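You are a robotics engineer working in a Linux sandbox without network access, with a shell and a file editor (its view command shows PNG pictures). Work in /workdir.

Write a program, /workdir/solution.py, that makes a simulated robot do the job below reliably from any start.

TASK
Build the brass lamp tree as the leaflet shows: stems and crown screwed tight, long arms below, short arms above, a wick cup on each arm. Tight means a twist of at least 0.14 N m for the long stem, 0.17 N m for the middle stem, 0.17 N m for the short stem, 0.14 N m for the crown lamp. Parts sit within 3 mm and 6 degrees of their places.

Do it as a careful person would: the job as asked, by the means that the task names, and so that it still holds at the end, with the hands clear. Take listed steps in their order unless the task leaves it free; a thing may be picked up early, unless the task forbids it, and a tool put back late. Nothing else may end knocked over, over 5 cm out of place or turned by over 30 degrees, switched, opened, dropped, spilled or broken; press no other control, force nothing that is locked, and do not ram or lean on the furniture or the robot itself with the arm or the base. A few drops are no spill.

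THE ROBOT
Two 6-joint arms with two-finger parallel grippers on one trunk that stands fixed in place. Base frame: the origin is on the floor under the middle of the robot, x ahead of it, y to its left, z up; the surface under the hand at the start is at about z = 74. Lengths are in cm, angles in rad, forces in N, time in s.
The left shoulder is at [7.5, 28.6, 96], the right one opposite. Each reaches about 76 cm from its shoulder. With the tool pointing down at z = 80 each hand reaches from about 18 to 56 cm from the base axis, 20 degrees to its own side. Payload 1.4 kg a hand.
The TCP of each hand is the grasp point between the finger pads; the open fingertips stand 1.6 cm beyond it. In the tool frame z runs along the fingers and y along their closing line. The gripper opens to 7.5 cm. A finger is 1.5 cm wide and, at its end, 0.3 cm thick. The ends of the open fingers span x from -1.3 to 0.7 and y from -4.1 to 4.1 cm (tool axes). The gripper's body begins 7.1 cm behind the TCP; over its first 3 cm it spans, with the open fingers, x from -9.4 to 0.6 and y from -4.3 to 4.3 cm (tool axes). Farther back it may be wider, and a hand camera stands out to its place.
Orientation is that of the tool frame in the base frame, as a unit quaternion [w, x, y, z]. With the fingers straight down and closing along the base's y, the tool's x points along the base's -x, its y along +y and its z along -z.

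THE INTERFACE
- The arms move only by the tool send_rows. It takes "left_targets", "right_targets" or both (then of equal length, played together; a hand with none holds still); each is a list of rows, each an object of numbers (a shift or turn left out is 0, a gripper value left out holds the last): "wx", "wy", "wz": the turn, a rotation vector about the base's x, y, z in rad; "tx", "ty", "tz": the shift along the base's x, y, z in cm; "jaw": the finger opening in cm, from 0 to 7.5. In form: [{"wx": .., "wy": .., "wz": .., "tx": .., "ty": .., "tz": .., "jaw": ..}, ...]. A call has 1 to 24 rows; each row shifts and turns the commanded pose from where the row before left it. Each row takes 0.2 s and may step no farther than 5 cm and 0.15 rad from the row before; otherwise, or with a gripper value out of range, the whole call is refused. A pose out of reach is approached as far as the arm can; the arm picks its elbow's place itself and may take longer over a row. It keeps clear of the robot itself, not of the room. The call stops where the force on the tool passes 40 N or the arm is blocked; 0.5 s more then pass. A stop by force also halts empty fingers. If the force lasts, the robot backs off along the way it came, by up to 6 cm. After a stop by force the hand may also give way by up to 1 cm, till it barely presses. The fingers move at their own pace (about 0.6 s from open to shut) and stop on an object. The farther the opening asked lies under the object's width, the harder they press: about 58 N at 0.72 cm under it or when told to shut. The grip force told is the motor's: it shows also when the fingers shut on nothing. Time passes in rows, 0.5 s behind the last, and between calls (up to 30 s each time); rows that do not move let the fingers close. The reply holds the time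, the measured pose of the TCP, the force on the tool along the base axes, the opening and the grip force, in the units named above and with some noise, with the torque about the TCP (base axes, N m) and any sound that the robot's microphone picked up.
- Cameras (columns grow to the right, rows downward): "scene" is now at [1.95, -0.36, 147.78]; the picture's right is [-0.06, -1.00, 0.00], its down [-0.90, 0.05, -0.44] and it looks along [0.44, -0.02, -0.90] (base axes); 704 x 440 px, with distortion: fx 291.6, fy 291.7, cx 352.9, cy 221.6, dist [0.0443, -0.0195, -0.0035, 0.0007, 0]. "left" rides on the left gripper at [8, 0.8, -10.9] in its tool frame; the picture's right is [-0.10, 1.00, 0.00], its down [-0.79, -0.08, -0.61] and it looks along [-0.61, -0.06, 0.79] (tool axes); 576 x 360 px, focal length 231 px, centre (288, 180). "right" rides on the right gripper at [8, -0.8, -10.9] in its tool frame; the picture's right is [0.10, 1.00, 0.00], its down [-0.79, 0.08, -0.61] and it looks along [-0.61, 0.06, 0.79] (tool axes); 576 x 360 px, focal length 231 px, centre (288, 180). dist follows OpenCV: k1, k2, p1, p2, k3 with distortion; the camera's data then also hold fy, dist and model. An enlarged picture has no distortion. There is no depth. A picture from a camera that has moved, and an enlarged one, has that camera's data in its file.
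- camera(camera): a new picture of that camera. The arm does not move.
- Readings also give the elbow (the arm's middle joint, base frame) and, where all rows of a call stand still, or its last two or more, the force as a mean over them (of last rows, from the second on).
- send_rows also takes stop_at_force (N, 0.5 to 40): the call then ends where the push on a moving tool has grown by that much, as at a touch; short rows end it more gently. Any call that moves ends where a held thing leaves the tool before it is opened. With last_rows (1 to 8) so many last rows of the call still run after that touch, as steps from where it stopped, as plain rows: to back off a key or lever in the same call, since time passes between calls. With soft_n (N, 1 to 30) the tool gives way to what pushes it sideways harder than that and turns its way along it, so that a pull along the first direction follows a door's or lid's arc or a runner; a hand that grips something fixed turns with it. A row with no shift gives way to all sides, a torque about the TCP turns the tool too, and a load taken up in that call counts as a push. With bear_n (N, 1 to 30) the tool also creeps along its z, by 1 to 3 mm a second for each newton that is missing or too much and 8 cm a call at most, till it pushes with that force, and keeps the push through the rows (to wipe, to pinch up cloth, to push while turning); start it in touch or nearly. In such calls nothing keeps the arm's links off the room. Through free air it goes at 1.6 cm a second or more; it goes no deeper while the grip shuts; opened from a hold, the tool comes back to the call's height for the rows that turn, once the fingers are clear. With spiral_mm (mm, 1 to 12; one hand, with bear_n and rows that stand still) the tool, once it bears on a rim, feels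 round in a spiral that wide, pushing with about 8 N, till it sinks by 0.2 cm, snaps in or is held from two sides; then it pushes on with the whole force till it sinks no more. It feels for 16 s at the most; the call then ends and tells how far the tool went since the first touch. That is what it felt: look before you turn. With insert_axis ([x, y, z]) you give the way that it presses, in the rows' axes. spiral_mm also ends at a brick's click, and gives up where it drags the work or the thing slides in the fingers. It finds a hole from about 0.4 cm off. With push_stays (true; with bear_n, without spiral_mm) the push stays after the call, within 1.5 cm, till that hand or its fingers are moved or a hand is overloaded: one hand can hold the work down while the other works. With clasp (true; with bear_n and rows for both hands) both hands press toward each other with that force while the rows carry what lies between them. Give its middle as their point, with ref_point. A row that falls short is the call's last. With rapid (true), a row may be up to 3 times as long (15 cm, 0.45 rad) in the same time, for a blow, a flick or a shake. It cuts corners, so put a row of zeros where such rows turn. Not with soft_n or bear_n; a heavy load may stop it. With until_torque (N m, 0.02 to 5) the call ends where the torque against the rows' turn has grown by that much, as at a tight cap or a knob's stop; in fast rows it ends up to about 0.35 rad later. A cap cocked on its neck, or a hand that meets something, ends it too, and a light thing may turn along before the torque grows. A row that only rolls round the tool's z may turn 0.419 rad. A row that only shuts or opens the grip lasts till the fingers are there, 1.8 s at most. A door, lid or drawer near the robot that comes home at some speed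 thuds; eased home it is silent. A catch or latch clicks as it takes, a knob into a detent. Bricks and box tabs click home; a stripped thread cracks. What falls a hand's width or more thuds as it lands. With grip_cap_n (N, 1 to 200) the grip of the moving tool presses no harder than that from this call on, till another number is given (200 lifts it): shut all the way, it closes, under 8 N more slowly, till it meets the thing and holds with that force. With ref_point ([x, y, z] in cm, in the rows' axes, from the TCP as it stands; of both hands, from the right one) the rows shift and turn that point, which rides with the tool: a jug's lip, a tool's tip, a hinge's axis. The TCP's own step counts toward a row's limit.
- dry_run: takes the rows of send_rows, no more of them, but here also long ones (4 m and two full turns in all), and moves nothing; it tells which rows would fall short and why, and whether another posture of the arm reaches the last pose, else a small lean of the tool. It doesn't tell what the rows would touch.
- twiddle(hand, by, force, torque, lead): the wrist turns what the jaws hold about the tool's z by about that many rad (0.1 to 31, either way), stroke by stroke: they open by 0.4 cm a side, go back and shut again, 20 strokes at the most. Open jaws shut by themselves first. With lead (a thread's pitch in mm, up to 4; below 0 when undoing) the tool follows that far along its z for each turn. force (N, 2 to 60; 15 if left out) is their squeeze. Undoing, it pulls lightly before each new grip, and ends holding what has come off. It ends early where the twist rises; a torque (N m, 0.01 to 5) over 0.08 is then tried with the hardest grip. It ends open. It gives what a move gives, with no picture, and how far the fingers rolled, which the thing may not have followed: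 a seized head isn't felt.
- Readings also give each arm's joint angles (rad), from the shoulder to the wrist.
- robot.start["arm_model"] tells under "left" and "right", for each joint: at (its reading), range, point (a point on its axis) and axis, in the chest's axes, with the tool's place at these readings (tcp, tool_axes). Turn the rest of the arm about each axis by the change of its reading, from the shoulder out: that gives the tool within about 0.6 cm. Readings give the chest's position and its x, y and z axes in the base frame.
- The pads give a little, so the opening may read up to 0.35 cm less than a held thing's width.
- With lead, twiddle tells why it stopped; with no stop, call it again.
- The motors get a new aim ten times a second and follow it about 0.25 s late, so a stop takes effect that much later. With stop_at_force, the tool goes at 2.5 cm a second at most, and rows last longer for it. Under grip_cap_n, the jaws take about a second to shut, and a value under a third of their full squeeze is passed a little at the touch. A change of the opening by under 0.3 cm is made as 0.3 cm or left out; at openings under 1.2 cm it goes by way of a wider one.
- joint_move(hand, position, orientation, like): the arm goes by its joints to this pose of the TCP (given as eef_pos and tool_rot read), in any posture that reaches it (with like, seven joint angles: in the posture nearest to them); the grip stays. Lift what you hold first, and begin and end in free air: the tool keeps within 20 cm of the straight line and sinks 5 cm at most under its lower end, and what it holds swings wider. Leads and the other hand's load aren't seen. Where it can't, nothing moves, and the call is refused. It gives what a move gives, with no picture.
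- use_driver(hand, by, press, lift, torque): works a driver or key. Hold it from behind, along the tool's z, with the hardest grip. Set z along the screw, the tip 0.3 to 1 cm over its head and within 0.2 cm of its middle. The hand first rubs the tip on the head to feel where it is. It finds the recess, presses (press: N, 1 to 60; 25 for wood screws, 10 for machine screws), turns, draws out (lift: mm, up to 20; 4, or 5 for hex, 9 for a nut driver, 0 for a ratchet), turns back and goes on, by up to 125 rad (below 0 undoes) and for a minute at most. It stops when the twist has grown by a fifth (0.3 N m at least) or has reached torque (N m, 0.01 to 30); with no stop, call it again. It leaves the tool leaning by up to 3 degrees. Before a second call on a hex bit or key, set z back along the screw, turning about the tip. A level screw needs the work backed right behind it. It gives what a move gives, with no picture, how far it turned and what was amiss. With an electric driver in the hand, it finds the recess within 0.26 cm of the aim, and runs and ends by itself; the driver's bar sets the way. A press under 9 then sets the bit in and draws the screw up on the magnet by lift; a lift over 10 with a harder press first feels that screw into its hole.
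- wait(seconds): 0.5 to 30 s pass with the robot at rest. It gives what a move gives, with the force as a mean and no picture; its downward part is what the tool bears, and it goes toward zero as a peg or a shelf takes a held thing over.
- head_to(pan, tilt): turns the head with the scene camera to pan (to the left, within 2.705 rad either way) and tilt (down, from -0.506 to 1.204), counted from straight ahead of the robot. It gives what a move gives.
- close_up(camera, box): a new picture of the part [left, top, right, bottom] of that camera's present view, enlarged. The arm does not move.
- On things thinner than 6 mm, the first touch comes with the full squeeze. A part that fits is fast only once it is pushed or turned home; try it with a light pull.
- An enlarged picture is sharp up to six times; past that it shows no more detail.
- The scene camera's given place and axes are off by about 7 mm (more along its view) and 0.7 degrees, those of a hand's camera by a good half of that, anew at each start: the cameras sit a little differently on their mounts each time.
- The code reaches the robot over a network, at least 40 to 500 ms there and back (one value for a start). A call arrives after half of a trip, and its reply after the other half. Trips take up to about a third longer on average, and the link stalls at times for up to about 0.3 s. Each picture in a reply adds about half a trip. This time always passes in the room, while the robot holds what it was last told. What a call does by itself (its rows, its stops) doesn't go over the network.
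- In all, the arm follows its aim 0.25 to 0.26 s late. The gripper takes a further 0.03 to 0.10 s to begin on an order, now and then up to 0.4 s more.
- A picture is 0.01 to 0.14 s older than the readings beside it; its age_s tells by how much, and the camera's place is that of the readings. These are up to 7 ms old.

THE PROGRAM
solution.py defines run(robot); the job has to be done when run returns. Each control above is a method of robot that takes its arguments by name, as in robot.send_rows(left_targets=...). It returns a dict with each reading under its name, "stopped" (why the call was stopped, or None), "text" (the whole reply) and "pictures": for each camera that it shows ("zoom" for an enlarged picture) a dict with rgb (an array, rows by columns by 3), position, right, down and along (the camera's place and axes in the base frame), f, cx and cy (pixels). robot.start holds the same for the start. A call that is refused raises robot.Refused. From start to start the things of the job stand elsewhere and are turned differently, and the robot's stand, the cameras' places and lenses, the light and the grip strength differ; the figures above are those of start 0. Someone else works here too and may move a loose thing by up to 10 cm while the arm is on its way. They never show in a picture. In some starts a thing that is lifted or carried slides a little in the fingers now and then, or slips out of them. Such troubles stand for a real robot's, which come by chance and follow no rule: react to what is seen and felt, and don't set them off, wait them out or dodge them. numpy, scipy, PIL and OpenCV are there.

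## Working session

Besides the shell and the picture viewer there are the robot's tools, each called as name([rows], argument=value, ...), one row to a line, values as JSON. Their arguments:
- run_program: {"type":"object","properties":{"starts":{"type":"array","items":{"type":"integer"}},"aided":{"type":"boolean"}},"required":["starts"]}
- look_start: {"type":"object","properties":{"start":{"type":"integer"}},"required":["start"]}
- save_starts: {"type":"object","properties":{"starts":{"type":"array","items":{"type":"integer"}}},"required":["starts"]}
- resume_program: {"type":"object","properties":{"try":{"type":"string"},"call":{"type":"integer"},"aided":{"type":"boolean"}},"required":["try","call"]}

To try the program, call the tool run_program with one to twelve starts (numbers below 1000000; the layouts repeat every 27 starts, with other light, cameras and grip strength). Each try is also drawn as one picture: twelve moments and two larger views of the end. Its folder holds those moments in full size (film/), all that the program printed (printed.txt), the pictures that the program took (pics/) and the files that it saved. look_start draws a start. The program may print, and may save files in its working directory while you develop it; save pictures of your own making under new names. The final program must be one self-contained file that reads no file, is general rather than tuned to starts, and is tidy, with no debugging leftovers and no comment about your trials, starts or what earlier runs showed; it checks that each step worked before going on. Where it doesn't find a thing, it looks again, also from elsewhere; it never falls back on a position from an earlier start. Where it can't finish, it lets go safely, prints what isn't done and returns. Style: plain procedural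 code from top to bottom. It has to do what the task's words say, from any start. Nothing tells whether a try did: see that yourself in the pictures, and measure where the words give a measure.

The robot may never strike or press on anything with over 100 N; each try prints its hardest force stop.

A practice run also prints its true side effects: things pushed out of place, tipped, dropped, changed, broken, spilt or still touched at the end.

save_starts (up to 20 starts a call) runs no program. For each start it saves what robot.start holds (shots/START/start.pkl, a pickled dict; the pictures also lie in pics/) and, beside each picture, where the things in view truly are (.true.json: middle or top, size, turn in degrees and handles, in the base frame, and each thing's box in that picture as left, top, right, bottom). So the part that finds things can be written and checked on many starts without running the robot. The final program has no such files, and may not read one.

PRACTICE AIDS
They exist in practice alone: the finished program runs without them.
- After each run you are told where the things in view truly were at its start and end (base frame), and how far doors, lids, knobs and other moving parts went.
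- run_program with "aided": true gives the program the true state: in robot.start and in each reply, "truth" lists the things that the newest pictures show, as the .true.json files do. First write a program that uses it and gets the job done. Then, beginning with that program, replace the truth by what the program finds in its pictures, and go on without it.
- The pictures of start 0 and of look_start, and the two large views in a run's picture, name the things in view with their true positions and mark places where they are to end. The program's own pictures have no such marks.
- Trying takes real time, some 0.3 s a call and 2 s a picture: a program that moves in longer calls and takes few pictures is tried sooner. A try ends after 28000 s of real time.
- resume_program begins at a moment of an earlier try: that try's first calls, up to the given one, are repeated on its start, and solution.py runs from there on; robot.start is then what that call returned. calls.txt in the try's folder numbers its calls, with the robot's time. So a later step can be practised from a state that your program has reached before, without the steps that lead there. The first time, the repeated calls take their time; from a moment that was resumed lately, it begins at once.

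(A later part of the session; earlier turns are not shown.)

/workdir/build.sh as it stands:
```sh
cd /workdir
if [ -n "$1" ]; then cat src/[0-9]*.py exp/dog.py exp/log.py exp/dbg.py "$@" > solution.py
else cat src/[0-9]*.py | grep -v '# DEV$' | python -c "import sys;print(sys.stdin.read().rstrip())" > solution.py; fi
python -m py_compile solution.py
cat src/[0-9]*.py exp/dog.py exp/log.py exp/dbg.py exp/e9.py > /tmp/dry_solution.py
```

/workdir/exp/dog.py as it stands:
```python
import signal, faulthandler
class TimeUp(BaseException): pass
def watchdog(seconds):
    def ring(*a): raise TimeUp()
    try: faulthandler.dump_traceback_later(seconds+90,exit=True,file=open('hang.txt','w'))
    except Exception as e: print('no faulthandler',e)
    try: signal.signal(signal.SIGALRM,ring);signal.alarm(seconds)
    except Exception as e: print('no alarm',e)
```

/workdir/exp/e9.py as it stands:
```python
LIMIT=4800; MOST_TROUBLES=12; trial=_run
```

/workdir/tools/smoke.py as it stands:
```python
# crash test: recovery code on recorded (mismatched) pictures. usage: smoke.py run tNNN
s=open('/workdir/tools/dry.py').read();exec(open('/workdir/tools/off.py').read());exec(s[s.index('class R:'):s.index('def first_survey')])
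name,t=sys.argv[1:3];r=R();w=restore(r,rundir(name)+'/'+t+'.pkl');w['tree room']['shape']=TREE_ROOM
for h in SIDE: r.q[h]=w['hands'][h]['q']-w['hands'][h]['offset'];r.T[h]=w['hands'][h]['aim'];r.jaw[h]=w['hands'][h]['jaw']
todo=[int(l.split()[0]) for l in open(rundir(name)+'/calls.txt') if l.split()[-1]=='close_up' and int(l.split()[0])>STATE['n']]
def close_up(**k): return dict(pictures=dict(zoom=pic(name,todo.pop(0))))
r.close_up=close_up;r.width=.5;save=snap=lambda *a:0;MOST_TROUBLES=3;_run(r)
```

```bash
cd /workdir && cat src/65_look.py src/75_setup.py
```

```text
# ---------------------------------------------------------------- looking
# The world holds the robot, its hands, the scene camera, the boards, the loose things and the tree.

# How far a thing may lie from where it is believed to be: the spreads of its shift and of its turn.
GRIP_PLAY = (0.13, 0.05, 0.13), (0.025, 0.05, 0.025)
TABLE_PLAY = (0.3, 0.3, 0.11), (0.025, 0.025, 0.1)
FOOT_PLAY = (0.1, 0.1, 0.01), (1e-4, 1e-4, 0.01)
SEAT_PLAY = {"four-slot hub": (0.01, (0.001, 0.001, 0.05)), "three-slot hub": (0.01, (0.001, 0.001, 0.05)),
             "long arm": (0.02, 0.015), "short arm": (0.02, 0.015)}
SLIPS = (1, 0.2), (0, 0.2), (2, 0.2), (1, 0.42), (0, 0.45), (2, 0.45), (1, 0.65), (1, 0.9)
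FINE = 0.15, 0.08, 0.04, 0.025


def frames_in(world):
    hands = list(world["hands"].values())
    return world["boards"] + world["loose"] + world["tree"] + hands + [h["held"] for h in hands if h["held"]]


def pixels_in(camera, points):
    """Where points of the room lie in a camera's whole picture."""
    lens = camera["lens"]
    local = apply(inverse(placed(camera)), points)
    flat = local[..., :2] / np.maximum(local[..., 2:], 0.1)
    square = np.minimum(norm(flat)[..., None] ** 2, 2)
    k1, k2 = lens["dist"][:2] if lens.get("dist") is not None else (0, 0)
    return lens["f"] * flat * (1 + k1 * square + k2 * square ** 2) + [lens["cx"], lens["cy"]]


def picture_size(camera):
    return np.array(camera["lens"]["rgb"].shape[1::-1])


def in_sight(camera, point):
    pixel = pixels_in(camera, point)
    return np.all((pixel > 10) & (pixel < picture_size(camera) - 10))


def enlarged(world, camera, corner, size):
    corner = np.clip(corner, 0, picture_size(camera) - size)
    return world["robot"].close_up(camera=camera["name"], box=np.r_[corner, corner + size].tolist())["pictures"]["zoom"]


def view_of(world, camera, points, border=0.6):
    """An enlarged view that holds these points of the room, with a border in cm."""
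    whole = picture_size(camera)
    pixels = np.clip(pixels_in(camera, points), 0, whole)
    spare = border * camera["lens"]["f"] / norm(points - placed(camera)[:3, 3]).min()
    size = whole * np.clip(np.max((np.ptp(pixels, axis=0) + 2 * spare) / whole), 1 / 6, 1)
    return make_view(enlarged(world, camera, (pixels.min(0) + pixels.max(0) - size) / 2, size), camera)


def whole_view(world, camera):
    return make_view(world["robot"].camera(camera=camera["name"])["pictures"][camera["name"]], camera)


def overview(world):
    """One fine view of the whole table from the scene camera."""
    camera = world["scene"]
    pixels = pixels_in(camera, np.array([(x, y, TABLE) for x in (17, 86) for y in (-66, 57)]))
    pixels, size = np.clip(pixels, 0, picture_size(camera)), picture_size(camera) / 4.4
    columns, lines = (np.linspace(low, high - side, int((high - low - side) / (0.88 * side)) + 2)
                      for low, high, side in zip(pixels.min(0), pixels.max(0), size))
    return make_view(stitched([enlarged(world, camera, (u, v), size) for v in lines for u in columns]), camera)


def still_view(world, camera, points, border=0.6):
    """An enlarged view whose camera stays where it is now."""
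    return view_of(world, dict(camera, T=placed(camera), parent=None), points, border)


def points_of(frame):
    return apply(placed(frame), skin(frame["shape"]))


def match(shares, counts):
    """The share of all fitted contours that met an edge."""
    return shares @ counts / max(counts.sum(), 40)


def missing_kinds(world):
    present = [frame.get("kind") for frame in frames_in(world)]
    return [kind for kind, count in KIT.items() if present.count(kind) < count]


def take_in(world, found):
    """Adds found things to the loose ones, the surest first, as far as the kit lacks them and their places are free."""
    for thing in sorted(found, key=lambda t: -t["quality"]):
        shared = [np.mean(shape_distance(other["shape"], apply(inverse(placed(other)), points_of(thing))) < 0.5)
                  for other in world["loose"] + world["tree"]]
        if thing["kind"] in missing_kinds(world) and max(shared, default=0) < 0.45:
            world["loose"].append(thing)


def leaflet_frame(edge):
    """A slab that leans back from the leaflet's lower edge."""
    along = (edge[1] - edge[0]) * np.sign(edge[1, 1] - edge[0, 1])
    half = norm(along) / 2 + 0.5
    return {"T": shift(*edge.mean(0)) @ turn(2, np.arctan2(-along[0], along[1])),
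            "shape": make_shape([plate([(0, 0), (20, 0), (20, 30), (12, 30)], -half, half, 5)])}


def first_survey(world):
    """Finds the table, the leaflet, the boards and the parts. Returns the view that showed them."""
    view = overview(world)
    small = shrunk(view, view["f"] / 640)
    _, wood, cloth, paper = materials(small["rgb"])
    region = find_table(small, cloth, paper)[2]
    world["boards"] = find_boards(view, small, wood & region)
    take_in(world, find_parts(view, small, region, list(KIT), world["boards"], [])[0])
    return view


def note_table(world, view):
    small = shrunk(view, view["f"] / 640)
    world["table"], edge, _ = find_table(small, *materials(small["rgb"])[2:])
    world["fixtures"] = [] if edge is None else [leaflet_frame(edge)]


def sighting(world, hand):
    """The tool's true pose as its camera sees it among the things on the table, with the pairs that show it."""
    view = whole_view(world, dict(hand["camera"]))
    tool = view["camera"]["parent"] = {"T": hand["T"], "shape": hand["shape"], "read": hand["q"] - hand["offset"]}
    eye = placed(view["camera"])
    seen = [f for f in world["boards"] + world["loose"]
            if in_picture(view, project(view, middle(f))[0]) and norm(middle(f) - eye[:3, 3]) < 50]
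    if len(seen) < 3:
        return None
    tool["pairs"], tries = [(view, frame) for frame in seen], []
    depth = np.median([project(view, middle(frame))[1] for frame in seen])
    for roll in (0, -0.07, 0.07):
        rolled = eye @ turn(2, roll)
        tool["T"] = rolled @ inverse(hand["camera"]["T"])
        slide = likely_shifts(view, seen, [tool], 0.16 * depth, 1)[0]
        aimed = pose(swing(rolled[:3, 2] * depth + 0.7 * slide, rolled[:3, 2]) @ rolled[:3, :3], rolled[:3, 3])
        tool["T"] = aimed @ inverse(hand["camera"]["T"])
        shares, counts, covariance = fit(tool["pairs"], [belief(tool, 1, 0.05)], [tool], (0.9, 0.5, 0.3, 0.15, 0.06))
        tries.append((match(shares, counts), tool["T"], covariance))
        if tries[-1][0] > 0.66:
            break
    share, tool["T"], tool["covariance"] = max(tries, key=lambda t: t[0])
    return tool if share > 0.52 else None


def adjust_all(world, view, tools):
    """Fits the scene camera, the things and the tools' poses to all their views together."""
    things = world["boards"] + world["loose"]
    beliefs = [belief(world["scene"], 0.5, 0.01)] + [belief(tool, 1, 0.05) for tool in tools]
    for thing in things:
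        lifted = thing["kind"] in KIT and near_board(middle(thing), world["boards"], 4)
        tilt = 0.05 if lifted else 0.02 if thing["T"][2, 2] < 0.999 else 0.001
        beliefs.append(belief(thing, [2, 2, 0.3 if lifted else 0.01 + tilt], [tilt, tilt, 0.1]))
    pairs = [(view, thing) for thing in things] + [pair for tool in tools for pair in tool["pairs"]]
    fit(pairs, beliefs, things, (0.15, 0.08, 0.04))


def find_mount(world, hand):
    """Measures how a hand's camera sits, from the outlines of the open fingers."""
    camera, fingers = hand["camera"], {"T": np.eye(4), "parent": hand, "shape": finger_outlines()}
    views = [whole_view(world, camera), make_view(enlarged(world, camera, (178, 110), np.array([220, 138])), camera)]
    given, tries = belief(camera, 0.4, 0.005), []
    for slide in likely_shifts(views[1], [fingers], [], 1.0):
        for depth in (-0.6, 0, 0.6):
            camera["T"] = moved(given[1], -slide @ hand["T"][:3, :3]) @ shift(0, 0, depth)
            shares, _, _ = fit([(view, fingers) for view in views], [given], spreads=(0.2, 0.15, 0.1, 0.05, 0.03))
            tries.append((shares.mean(), camera["T"]))
    share, best = max(tries, key=lambda t: t[0])
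    camera["T"] = best if share > 0.7 else given[1]
    return share > 0.7


def refit(view, frames, free, shift_sigma, turn_sigma, others, reach=1.0):
    """Fits one free frame so that the frames lie on a view's edges, searching farther if need be."""
    pairs, given = [(view, frame) for frame in frames], belief(free, shift_sigma, turn_sigma)
    sense = -1 if any(free is link for link in lineage(view["camera"])) else 1
    axes = np.eye(3) if free.get("parent") is None else placed(free["parent"])[:3, :3]
    best = (0, given[1])
    for slide in likely_shifts(view, frames, others, reach) + [np.zeros(3)]:
        free["T"] = moved(given[1], sense * slide @ axes)
        shares, counts, _ = fit(pairs, [given], others, FINE)
        best = max(best, (match(shares, counts), free["T"]), key=lambda b: b[0])
        if best[0] > 0.68:
            break
    free["T"] = best[1] if best[0] > 0.35 else given[1]
    return best[0]


def likely_poses(views, hand, thing, others):
    """Poses in which to look for a thing: as believed, shifted onto edges and, if held, turned between the fingers."""
    given, axes = thing["T"], np.eye(3) if thing["parent"] is None else placed(thing["parent"])[:3, :3]
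    turns = [turn(axis, sense * angle) for axis, angle in SLIPS for sense in (1, -1) if thing is hand["held"]]
    yield given
    for slip in [np.eye(4)] + turns:
        for view in views:
            start = thing["T"] = shift(0, 0, 1) @ slip @ shift(0, 0, -1) @ given
            for slide in likely_shifts(view, [thing], others, 1.0, 1 + (len(views) == 1)):
                yield moved(start, slide @ axes)


def refit_thing(views, hand, thing, play, others):
    """Fits a thing to views, the nearer to its believed pose the better. Tells how well it suits them."""
    given, best, points = thing["T"], (0, thing["T"]), skin(thing["shape"])
    for start in likely_poses(views, hand, thing, others):
        thing["T"] = start
        shares, counts, _ = fit([(view, thing) for view in views], [belief(thing, *play)], others, FINE)
        change = norm(apply(thing["T"], points) - apply(given, points)).mean()
        TRIED.append((match(shares, counts), change))  # DEV
        best = max(best, (match(shares, counts) - 0.08 * min(change, 1), thing["T"]), key=lambda b: b[0])
        if best[0] > 0.68:
            break
    thing["T"] = best[1] if best[0] > 0.4 else given
    return best[0]


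def is_hidden(views, frame, others):
    return sum(len(visible_edges(view, frame, others)[0]) for view in views) < 35


def look_at(world, hand, thing):
    """Whether the hand's camera shows a thing about where it is believed to be; notes just where."""
    views, others, held = [view_of(world, hand["camera"], points_of(thing), 1.0)], frames_in(world), thing is hand["held"]
    return held and is_hidden(views, thing, others) or refit_thing(views, hand, thing, GRIP_PLAY if held else TABLE_PLAY, others) > 0.46


def watch(world, hand, thing, play, part):
    """Measures from all three cameras how a thing lies to the seat of a part. Tells whether both were seen."""
    others, support = frames_in(world), part["parent"]
    seat = seat_of(part)[:3, 3]
    points = np.vstack([points_of(thing), seat + 3 * np.eye(3), seat - 3 * np.eye(3)])
    near = [p for p in without(world["tree"], thing) if norm(middle(p) - seat) < p["shape"]["radius"] + 5]
    views = [view_of(world, hand["camera"], points)]
    beliefs = [belief(hand, 0.15, 0.003), belief(world["tree"][0], *FOOT_PLAY)]
    beliefs += [belief(link, *SEAT_PLAY[link["kind"]]) for link in lineage(support) if link["kind"] in SEAT_PLAY]
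    refit(views[0], near, hand, 0.2, 0.003, others, 0.8)
    for camera in (world["scene"], world["hands"][OTHER[hand["side"]]]["camera"]):
        if in_sight(camera, seat):
            view = still_view(world, camera, points)
            given = belief(view["camera"], 0.2, 0.002)
            if any(refit(view, frames, view["camera"], 0.2, 0.002, others, 0.8) > 0.45 for frames in (near, near + [thing])):
                views.append(view)
                beliefs.append(given)
    hidden = thing is hand["held"] and is_hidden(views, thing, others)
    if not hidden:
        refit_thing(views, hand, thing, play, others)
    pairs = [(view, frame) for frame in [thing] + near for view in views]
    shares, counts, _ = fit(pairs, beliefs + [belief(thing, *play)], others, FINE)
    say('  watch', len(views), '%.2f' % match(shares[len(views):], counts[len(views):]), shares[:len(views)].round(2), counts[:len(views)])  # DEV
    for view in views: snap(view, near + [thing], others, 'w')  # DEV
    hand["base"] = hand["T"] @ inverse(forward(np.eye(4), hand["q"]))
    k = len(views)
    return (hidden or match(shares[:k], counts[:k]) > 0.48) and (counts[k:].sum() < 60 or match(shares[k:], counts[k:]) > 0.45)


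# ---------------------------------------------------------------- getting about

def travel(world, hand, q, jaw=None):
    """Takes an arm to these joint angles round everything in its way; the other arm makes room if need be."""
    jaw = hand["jaw"] if jaw is None else jaw
    if abs(q - hand["q"]).max() < 0.05 and abs(jaw - hand["jaw"]) < 0.3:
        return
    other, path = world["hands"][OTHER[hand["side"]]], None
    if gaps(body_balls(hand, q, jaw), [other], 6, floor=0) > 5:
        path = plan_path(world, hand, q, 1)
    if not path and abs(q - PARKED[hand["side"]]).max() > 0:
        travel(world, other, PARKED[other["side"]])
    for caution in (1, 0.6, 0.3, 0.15):
        path = path or plan_path(world, hand, q, caution)
        if not path: say('NOPATH', caution)  # DEV
    check(path, "no free way for the " + hand["side"] + " arm")
    hand.update(bias=hand["bias"] / 3, friction=hand["friction"] / 2)
    follow(hand, path, free=False, after=[jaw] if abs(jaw - hand["jaw"]) > 0.3 else [])
    restate_aim(hand)


def travel_to(world, hand, T, jaw=None):
    travel(world, hand, joints_for(hand["base"], T), jaw)


def viewpoints(world, hand, target, distance, steepness):
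    """Joint angles at which a hand's camera looks at a point from about that far and that steeply, the best first.

    The arm had best leave the scene camera's sight of the point free.
    """
    count = 15000
    farther, steeper, rolls = RANDOM.normal(0, (0.15, 0.25, 1.1), (count, 3)).T
    cameras = (shift(*target) @ turn(2, RANDOM.uniform(0, 2 * np.pi, count)) @ turn(0, -np.pi / 2 - steepness - steeper)
               @ shift(0, 0, -distance * (1 + abs(farther))) @ turn(2, rolls) @ turn(0, -0.25))
    q = joints_for(hand["base"], cameras @ inverse(hand["camera"]["T"]))
    costs = np.where((joint_room(hand, q) > 0.1) & (abs(q[:, 4]) < 1.15), abs(farther) + abs(steeper), np.inf)
    q, costs = q[np.argsort(costs)[:200]], np.sort(costs)[:200]
    balls, sight = body_balls(hand, q, WIDE_OPEN), unit(world["scene"]["T"][:3, 3] - target)
    costs += 0.06 * np.maximum(9 + balls[..., 3] - norm(np.cross(balls[..., :3] - target, sight)), 0).max(1)
    costs[gaps(balls, obstacles(world), 4) < 3] = np.inf
    return q[np.argsort(costs)[:np.isfinite(costs).sum()]]


def take_places(world, q, jaw, point):
    """Brings the builder to these joint angles, and the helper to where it sees a point of the tree past the builder.

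    A point beside the trunk is best seen across the arm that it belongs to.
    """
    builder, helper, axis = world["builder"], world["helper"], world["tree"][0]["T"][:2, 3]
    travel(world, builder, q, jaw)
    distance = max(norm(axis - (38, 16 * SIDE[helper["side"]])), 38)
    lookouts = np.vstack([helper["q"], viewpoints(world, helper, np.r_[axis, TABLE + 14], distance, 0.3)[:100]])
    eyes = forward(helper["base"], lookouts) @ helper["camera"]["T"]
    sights, around = unit(point - eyes[:, :3, 3]), RANDOM.normal(point + UP, 0.9, (80, 3))
    costs = 2 * np.mean([hidden_from(eye, around, world["tree"] + [builder]) for eye in eyes[:, :3, 3]], 1)
    hid = costs / 2  # DEV
    costs += 0.6 * (sights[:, :2] @ unit(point[:2] - axis)) ** 2 * (norm(point[:2] - axis) > 1)
    costs += 0.02 * np.maximum(12 - SIDE[helper["side"]] * eyes[:, 1, 3], 0) + 0.5 * abs(sights[:, 2] + 0.3)
    costs += np.interp(abs(lookouts - helper["q"]).max(1), (0, 0.01, 3), (0, 0.25, 0.4))
    costs += 9 * (angle_between(sights, eyes[:, :3, 2] - 0.25 * eyes[:, :3, 1]) > 0.33)
    costs += 9 * (gaps(body_balls(helper, lookouts, WIDE_OPEN), [builder], 8, floor=0) < 7)
    say('  lookout', np.argmin(costs), len(costs), '%.2f hid %.2f' % (costs.min(), hid[np.argmin(costs)]), eyes[np.argmin(costs), :3, 3].round(0))  # DEV
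    travel(world, helper, lookouts[np.argmin(costs)], WIDE_OPEN)
    travel(world, builder, q, jaw)


def calibrate(world, view):
    """Lets each hand's camera look at the table from several sides, to learn the errors of the arms and cameras."""
    things = np.array([middle(thing) for thing in world["boards"] + world["loose"]])
    sightings = {side: [] for side in SIDE}
    for side, hand in world["hands"].items():
        for roll, out, across, height in ((0, 36, 20, 96), (1.2, 42, 26, 88), (0, 48, 2, 88), (-1.2, 34, 8, 90), (0, 30, 34, 88),
                                          (0.6, 38, 12, 92), (-0.6, 40, 20, 90), (0, 34, 0, 94)):
            at = RANDOM.normal([out, across * SIDE[side], height], (1, 1, 0))
            target = things[np.argsort(norm(things - at - [8, 0, 0]))[:5]].mean(0)
            at[1] = np.clip(at[1], target[1] - 14, target[1] + 14)
            T = shift(*at) @ turn(2, roll * SIDE[side]) @ turn(1, np.pi)
            lean = rotvec(swing((T @ hand["camera"]["T"])[:3, 2], target - (T @ hand["camera"]["T"])[:3, 3]))
            q = joints_for(hand["base"], nudged(T, np.r_[0, 0, 0, 0.5 * lean - [0, 0.01 * (out - 25), 0]]))
            if len(sightings[side]) < 5 and joint_room(hand, q) > 0.03:
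                travel(world, hand, q)
                sightings[side] += filter(None, [sighting(world, hand)])
                learn_errors(hand, [(t["read"], t["T"], t["covariance"]) for t in sightings[side]])
        travel(world, hand, PARKED[side])
        check(len(sightings[side]) >= 2, "the " + side + " camera does not see the parts")
    adjust_all(world, view, sightings["left"] + sightings["right"])
    for side, hand in world["hands"].items():
        learn_errors(hand, [(t["read"], t["T"], t["covariance"]) for t in sightings[side]])


def get_ready(world):
    """Parks the arms, and gets to know the table and the robot's own errors."""
    for side, hand in world["hands"].items():
        if "table" in world:
            travel(world, hand, PARKED[side])
        else:
            follow(hand, [PARKED[side]], free=False, before=[WIDE_OPEN])
            find_mount(world, hand)
    world["robot"].head_to(pan=0, tilt=1.0)
    lens = world["robot"].camera(camera="scene")["pictures"]["scene"]
    axes = Rotation.from_matrix(np.c_[lens["right"], lens["down"], lens["along"]]).as_matrix()
    world.update(scene={"T": pose(axes, lens["position"]), "name": "scene", "lens": lens}, loose=[])
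    view = first_survey(world)
    note_table(world, view)
    calibrate(world, view)
    note_table(world, view)
```

```bash
cd /workdir && cat src/80_skills.py
```

```text
# ---------------------------------------------------------------- handling things

FULL_GRIP, CROWN_GRIP = 200, 30
PITCH, THREAD, UNSCREWED = 0.125, 0.5, 0.8


def reparent(frame, parent):
    frame.update(T=placed(frame) if parent is None else inverse(placed(parent)) @ placed(frame), parent=parent)


def come_to(world, hand, thing, grasp, jaw):
    """Brings the fingers to a loose thing, led by the hand's camera."""
    reset_base(hand)
    world["in work"] = thing
    travel_to(world, hand, backed_off(thing["T"] @ grasp, STAND_OFF), jaw)
    check(look_at(world, hand, thing), "the " + thing["kind"] + " is not where it was")
    home_in(hand, backed_off(thing["T"] @ grasp, 2.4), within=(0.25, 0.25, 0.6), turned_within=0.03)
    check(look_at(world, hand, thing), "the " + thing["kind"] + " is not before the fingers")
    home_in(hand, backed_off(thing["T"] @ grasp, 1.2), (0, 0, 1), (0.3, 0.3, 0.5), 0.03)
    glide(hand, backed_off(thing["T"] @ grasp, 0.1))
    home_in(hand, thing["T"] @ grasp, (0, 0, 1), (0.15, 0.15, 0.13), 0.02, 4)


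def pick(world, plan):
    """Grips a loose thing as planned and lifts it."""
    hand, thing, grasp, name = plan["hand"], plan["thing"], plan["grasp"], "the " + plan["thing"]["kind"]
    say('PICK', name, hand['side'], middle(thing).round(1), 'up %.2f w %.2f lean %.0f cost %.2f' % (thing['T'][2, 2], plan['width'], np.degrees(np.arccos(-(thing['T'] @ grasp)[2, 2])), plan['cost']))  # DEV
    come_to(world, hand, thing, grasp, roomy_opening(world, hand, thing["T"] @ grasp, plan["width"]))
    set_jaws(hand, 0, grip_cap_n=FULL_GRIP)
    say('  jaw', hand['jaw'])  # DEV
    check(max(0.25, plan["width"] - 1) < hand["jaw"] < plan["width"] + 0.3, "the fingers missed " + name)
    world["loose"] = without(world["loose"], thing)
    miss = difference(inverse(thing["T"] @ grasp) @ hand["T"], np.eye(4))
    thing.update(T=inverse(grasp @ shift(miss[0], 0, miss[2]) @ turn(1, miss[4])), parent=hand)
    hand["held"] = thing
    above = moved(hand["T"], 3.5 * UP)
    glide(hand, above)
    home_in(hand, above, within=(2, 2, 1), turned_within=0.1)
    check(look_at(world, hand, thing), name + " slipped")


def sweep(world, thing):
    """Sweeps a thing that no grasp reaches out of its corner with the fingertips."""
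    hand = nearest_hand(world, middle(thing))
    start, way = plan_sweep(world, hand, thing)
    say('SWEEP', thing['kind'], middle(thing).round(1), way.round(1), 'lean %.0f' % np.degrees(np.arccos(-start[2, 2])))  # DEV
    come_to(world, hand, thing, inverse(thing["T"]) @ start, opening_for(0))
    glide(hand, moved(hand["T"], -0.2 * UP), 0.1, free=False)
    glide(hand, moved(hand["T"], way - 0.1 * UP), 0.1, free=False)
    glide(hand, moved(hand["T"], STAND_OFF * UP), free=False)
    thing["T"] = moved(thing["T"], way)


def let_go(world, hand):
    """Opens the fingers and lifts them off the thing that they held."""
    reparent(hand["held"], None)
    hand["held"] = None
    set_jaws(hand, roomy_opening(world, hand, hand["T"], hand["jaw"]))
    glide(hand, backed_off(hand["T"], STAND_OFF))


def set_down(world, hand, goal):
    """Stands the held thing on the table in that pose; by feel, if the camera can't make it out."""
    thing = hand["held"]
    say('SET DOWN', goal[:3, 3].round(1), 'up %.2f' % goal[2, 2])  # DEV
    travel_to(world, hand, moved(goal, STAND_OFF * UP) @ inverse(thing["T"]))
    seen, T = look_at(world, hand, thing), goal @ inverse(thing["T"])
    if seen:
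        glide(hand, moved(T, 0.7 * UP))
        home_in(hand, moved(T, 0.5 * UP), within=(0.5, 0.5, 0.3))
    touch = {} if seen else {"stop_at_force": 12, "may_stop": True}
    glide(hand, moved(hand["T"], (T[2, 3] - hand["T"][2, 3] - 0.8) * UP), 0.1, free=False, carrying=False, **touch)
    world["loose"].append(thing)
    let_go(world, hand)
    thing["T"] = moved(thing["T"], (TABLE - points_of(thing)[:, 2].min()) * UP)
    check(look_at(world, hand, thing), "the " + thing["kind"] + " did not stay as it was set down")


def move_aside(world, thing):
    """Sets a thing down where the builder can take it beside the finished tree. Tells whether a hand could."""
    grasps, widths, costs = grasps_for(make_thing(thing["kind"], np.eye(4)))
    plan = plan_move(world, thing, grasps, widths, (1 + CARE) * costs + 1 + grasps[:, 2, 2], [world["tree room"]])
    if plan["cost"] < np.inf:
        pick(world, plan)
        set_down(world, plan["hand"], plan["goal"])
    return plan["cost"] < np.inf


def fetch(world, things, parts):
    """Gets one of the things into the builder's hand by a grasp that suits one of the parts, and returns that part.

    If need be, it is set down on the way, by either hand.
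    """
    builder, kind = world["builder"], parts[0]["kind"]
    turns = turn(2, np.linspace(0, 2 * np.pi, 1 if kind in ARM_REACH else SLOTS.get(kind, 24), endpoint=False))
    goals = np.vstack([seat_of(part) @ turns for part in parts])
    grasps, widths, risks = grasps_for(make_thing(kind, np.eye(4)), 6000)
    costs = work_costs(builder, RANDOM.choice(goals, len(grasps)) @ grasps, widths, world["tree"] + [BODY], (1 + CARE) * risks, 3000)
    check(np.isfinite(costs).any(), "no grasp suits the place of the " + kind)
    costs = np.minimum(costs, np.where(grasps[:, 2, 2] < -0.35, costs.min() + risks + 1.5, np.inf))
    ready = [a[np.isfinite(costs)] for a in (grasps, widths, costs)]
    for _ in range(6):
        plan = direct = cheapest(plan_carry(world, builder, thing, goals, care=CARE) for thing in things)
        if direct["cost"] > costs.min() + 1.2:
            plan = cheapest([direct] + [plan_move(world, thing, *ready) for thing in things])
        if plan["cost"] == np.inf:
            around = sorted(without(world["loose"], things[0]), key=lambda other: norm(middle(other) - middle(things[0])))
            if any(move_aside(world, other) for other in around if norm(middle(other) - middle(things[0])) < 12):
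                continue
            things[0]["troubles"] += 1
            sweep(world, things[0])
            break
        pick(world, plan)
        if plan is direct:
            part = parts[plan["choice"] // len(turns)]
            part["seat"] = part["seat"] @ turns[plan["choice"] % len(turns)]
            return part
        set_down(world, plan["hand"], plan["goal"])
        things = [plan["thing"]]
    raise RuntimeError("the " + kind + " does not come to hand")


def seat_of(part):
    return placed(part["parent"]) @ part["seat"]


def insert(world, hand, part):
    """Lowers the held thing onto the seat of a part, or onto the start of its thread."""
    thing, kind = hand["held"], part["kind"]
    rise = TAB if kind in ARM_REACH else STUD + HUB_HEIGHT * (kind in SLOTS)
    tip = shift(0, 0, -TAB * (kind in ARM_REACH))
    depth, leeway = 0.4 if kind in TWISTS else rise, 0.045 if kind in ARM_REACH else 0.09

    def mouth():
        return seat_of(part) @ shift(0, 0, rise) @ tip

    def tool_at(x, y, z):
        return mouth() @ shift(x, y, z) @ inverse(thing["T"] @ tip)

    def tip_place():
        return (inverse(mouth()) @ placed(thing) @ tip)[:3, 3]

    def by_shoulder(q, up):
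        return q + [0, up / jacobian_at(hand["base"], q, (thing["T"] @ tip)[:3, 3])[2, 1], 0, 0, 0, 0]

    def tell(text): say(' ', text, (10 * tip_place()).round(1), (1e3 * difference(placed(thing) @ tip, mouth())[3:]).round(0), brief(hand))  # DEV
    say('INSERT', kind, 'lean %.0f' % np.degrees(np.arccos(-tool_at(0, 0, 0)[2, 2])))  # DEV
    take_places(world, joints_for(hand["base"], tool_at(0, 0, 1.8)), None, seat_of(part)[:3, 3])
    check(watch(world, hand, thing, GRIP_PLAY, part), "the " + kind + " or its seat has moved")
    home_in(hand, tool_at(0, 0, 0.9), (thing["T"] @ tip)[:3, 3], (0.3, 0.3, 0.4), 0.02)
    for aside in 0.08 * np.array([(0, 0), (0, 0), (0, 1), (0, -1), (1, 0), (-1, 0)]):
        for k in range(3):
            over = forward(hand["base"], by_shoulder(joints_for(hand["base"], tool_at(*aside, 0)), np.clip(tip_place()[2], 0.35, 0.55)))
            if k and norm(((over - hand["T"]) @ thing["T"] @ tip)[:2, 3]) < 1.25 * leeway:
                break
            home_in(hand, over, (thing["T"] @ tip)[:3, 3], (leeway, leeway, 0.17))
            if k < 2:
                check(watch(world, hand, thing, GRIP_PLAY, part), "the " + kind + " or its seat has moved")
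        tell('over')  # DEV
        follow(hand, [by_shoulder(hand["q"], -0.7 - tip_place()[2])], 0.06, free=False)
        tell('down')  # DEV
        if tip_place()[2] > -0.42:
            watch(world, hand, thing, GRIP_PLAY, part)
            tell('seen')  # DEV
        if tip_place()[2] < -0.23:
            break
        follow(hand, [by_shoulder(hand["q"], 0.6)], 0.2, free=False)
    check(tip_place()[2] < -0.23, "the " + kind + " does not go in")
    for push in (0.4, 1.2, 2.4):
        glide(hand, tool_at(0, 0, -depth - push), 0.15, free=False, carrying=False)
        tell('pushed')  # DEV
        if tip_place()[2] < 0.1 - depth:
            break
    watch(world, hand, thing, GRIP_PLAY, part)
    tell('seen')  # DEV
    if norm(tip_place()[:2]) > 0.45 or tip_place()[2] > -min(0.5 * depth, 0.6):
        glide(hand, moved(hand["T"], (depth + 1.5) * UP), free=False)
        raise RuntimeError("the " + kind + " is not in its place")


def is_seated(world, part, highest=0.2):
    """Whether the cameras show a part upright on its seat, or at most so high above it; None if they don't show it."""
    if not watch(world, world["builder"], part, ((0.1, 0.1, 0.3), 0.05), part):
        return None
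    off = inverse(part["seat"]) @ part["T"]
    say('SEAT', part['kind'], (10 * off[:3, 3]).round(1), (1e3 * rotvec(off[:3, :3])).round(0))  # DEV
    return bool(norm(off[:2, 3]) < 0.25 and -0.3 < off[2, 3] < highest and angle_between(off[:3, 2], UP) < 0.09)


def mount(world, part):
    """Puts the thing in the builder's hand in as a part of the tree, and sees that it sits there."""
    hand, kind = world["builder"], part["kind"]
    insert(world, hand, part)
    part["T"] = inverse(placed(part["parent"])) @ placed(hand["held"])
    world["tree"].append(part)
    let_go(world, hand)
    check(is_seated(world, part, UNSCREWED if kind in TWISTS else 0.2), "the " + kind + " does not sit in its place")


def screw_down(world, part):
    """Turns a part home in long strokes, and at last bit by bit, until the twist has grown well beyond the one asked for."""
    hand, kind = world["builder"], part["kind"]
    width, grip = (5.6, CROWN_GRIP) if kind == "crown" else (2.16, FULL_GRIP)
    wide = min(width + 2.5, WIDE_OPEN)
    take_places(world, joints_for(hand["base"], moved(plan_stroke(hand, part)[0], 2.8 * UP)), wide, seat_of(part)[:3, 3])
    check(is_seated(world, part, UNSCREWED), "the " + kind + " is not on its thread")
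    stroke, height = plan_stroke(hand, part), (inverse(part["seat"]) @ part["T"])[2, 3]
    home_in(hand, moved(stroke[0], 2 * UP), within=(0.4, 0.4, 1), turned_within=0.03)
    glide(hand, stroke[0])
    twists, sunk, at = [0], 0, 0
    for _ in range(80):
        easy_steps = int((min(height, THREAD) - 0.05 - sunk) / PITCH * 2 * np.pi / STROKE_STEP)
        end = min(at + max(easy_steps, 2 if twists[-1] > 0.08 else 6), len(stroke) - 1)
        depths = np.minimum(sunk + (np.arange(len(stroke)) - at) * STROKE_STEP / (2 * np.pi) * PITCH, height)
        q = joints_for(hand["base"], moved(stroke, -(depths + 0.1)[:, None] * UP))
        follow(hand, list(q[end:at:-4][::-1]), 1.5, free=False, before=[0] * (at == 0), may_stop=True, grip_cap_n=grip)
        check(abs(hand["jaw"] - width) < 0.5, "the fingers missed the " + kind)
        twist = hand["reply"][hand["side"] + "_wrist_torque"][2]
        world["free twists"] += [twist] * (easy_steps > 11)
        twists.append(twist - np.median(world["free twists"]))
        say('  stroke', at, end, '%.2f' % sunk, hand['jaw'], twist, lagof(hand)[5])  # DEV
        tight = min(twists[-2:]) > 1.3 * TWISTS[kind]
        if tight:
            break
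        sunk, at = depths[end], end
        if end > len(stroke) - 3:
            follow(hand, list(q[:end:6][::-1]), 2.3, free=False, before=[wide])
            at = 0
    set_jaws(hand, wide)
    glide(hand, moved(hand["T"], 3 * UP))
    part["T"] = part["seat"]
    check(tight, "the " + kind + " does not get tight")
```

```bash
cd /workdir && sed 's/^r.close_up=close_up;/_rf=refit;refit=lambda *a,**k:max(_rf(*a,**k),0.7);_m=match;match=lambda s,c:max(_m(s,c),0.5);r.close_up=close_up;/; s/MOST_TROUBLES=3/MOST_TROUBLES=1/' tools/smoke.py > tools/smoke2.py && (timeout 250 python tools/smoke2.py 030_start57 t1238 2>&1 | grep -v 'refit\|restate' | cut -c1-140 | tail -32)
```

```text
[1238 0s] HUB four-slot hub 3 yaw 92.9
[1238 0s]   arms 0.54 -0.00 [0.1 0.1 0.  0.1 0.1 0.1 0.  0.  0. ] [234. 231.   0. 197. 234. 214.   0.   0.   0.]
[1238 0s] HUB three-slot hub 3 yaw 133.8
[1238 0s]   gone? long arm [ 32. -56.  86.] [0.82 0.16 0.  ] [173. 297.   0.]
[1238 0s]   gone? short arm [ 29. -48.  93.] [0.71 0.15 0.  ] [204. 223.   0.]
[1238 0s]   gone? short arm [ 31. -55.  93.] [0.69 0.11 0.  ] [218. 215.   0.]
[1238 0s]   gone? cup [ 32. -42.  88.] [0.14 0.15 0.  ] [312. 304.   0.]
[1238 0s]   lookout 0 75 1.92 hid 0.61 [29. 24. 93.]
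[1238 0s]   thing cup 3 0.50 first 0.50 n 4 [0. 0. 0.] [0. 0. 0.]
[1238 0s]   watch 3 0.50 [0. 0. 0.] [0. 0. 0.]
[1238 0s] SEAT cup [ 0.6 -1.3 -4.2] [-81. -16.  41.]
[1238 0s]   gone? cup [ 28. -11.  75.] [0.] [261.]
[1238 0s]   gone? cup [30. -4. 75.] [0.] [272.]
[1238 0s]   gone? cup [ 34. -21.  75.] [0.] [258.]
[1238 0s]   gone? cup [ 28. -19.  75.] [0.] [279.]
[1238 0s]   gone? cup [ 30. -28.  75.] [0.] [255.]
[1238 0s]   gone? cup [ 32. -42.  88.] [0.05] [314.]
[1238 0s] SURVEY [] [] [[ 79.  59.  75.]
 [ 97.  -6.  75.]
 [ 91.  20.  75.]
 [ 89. -19.  75.]
 [ 87. -23.  75.]]
[1238 0s] PICK the cup right [ 31.6 -41.7  88.1] up 1.00 w 3.90 lean 2 cost 0.00
[1238 0s]   thing cup 1 0.49 first 0.50 n 3 [-0.6  0.5 -0. ] [-0.  1.  0.]
[1238 0s]   home 0 [ 1.4 -0.4 -8.9] -> [ 2.1 -0.8  1.8] [ -4. -10.   3.]
[1238 0s]   thing cup 1 0.49 first 0.50 n 3 [-0.6  1.   0. ] [-1. -3.  1.]
[1238 0s]   home 0 [  1.5   0.1 -10.3] -> [ 0.9 -0.4  0.5] [-1. -2.  2.]
[1238 0s]   home 0 [ 1.  -0.4  2.1] -> [ 0.2 -0.1  3. ] [ -6. -15.   2.]
[1238 0s]   jaw 0.5
Trouble: the fingers missed the cup
[1238 0s] TROUBLE the fingers missed the cup
Not done: cup, cup, cup, cup, cup, cup, cup
```

```bash
cd /workdir && echo 'LIMIT=4300; MOST_TROUBLES=12; trial=_run' > exp/e9.py && bash build.sh exp/e9.py && rm -rf /tmp/src_031 && cp -r src /tmp/src_031 && df -h /workdir | tail -1
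```

```text
/dev/vda        252G   11G   71G  13% /
```

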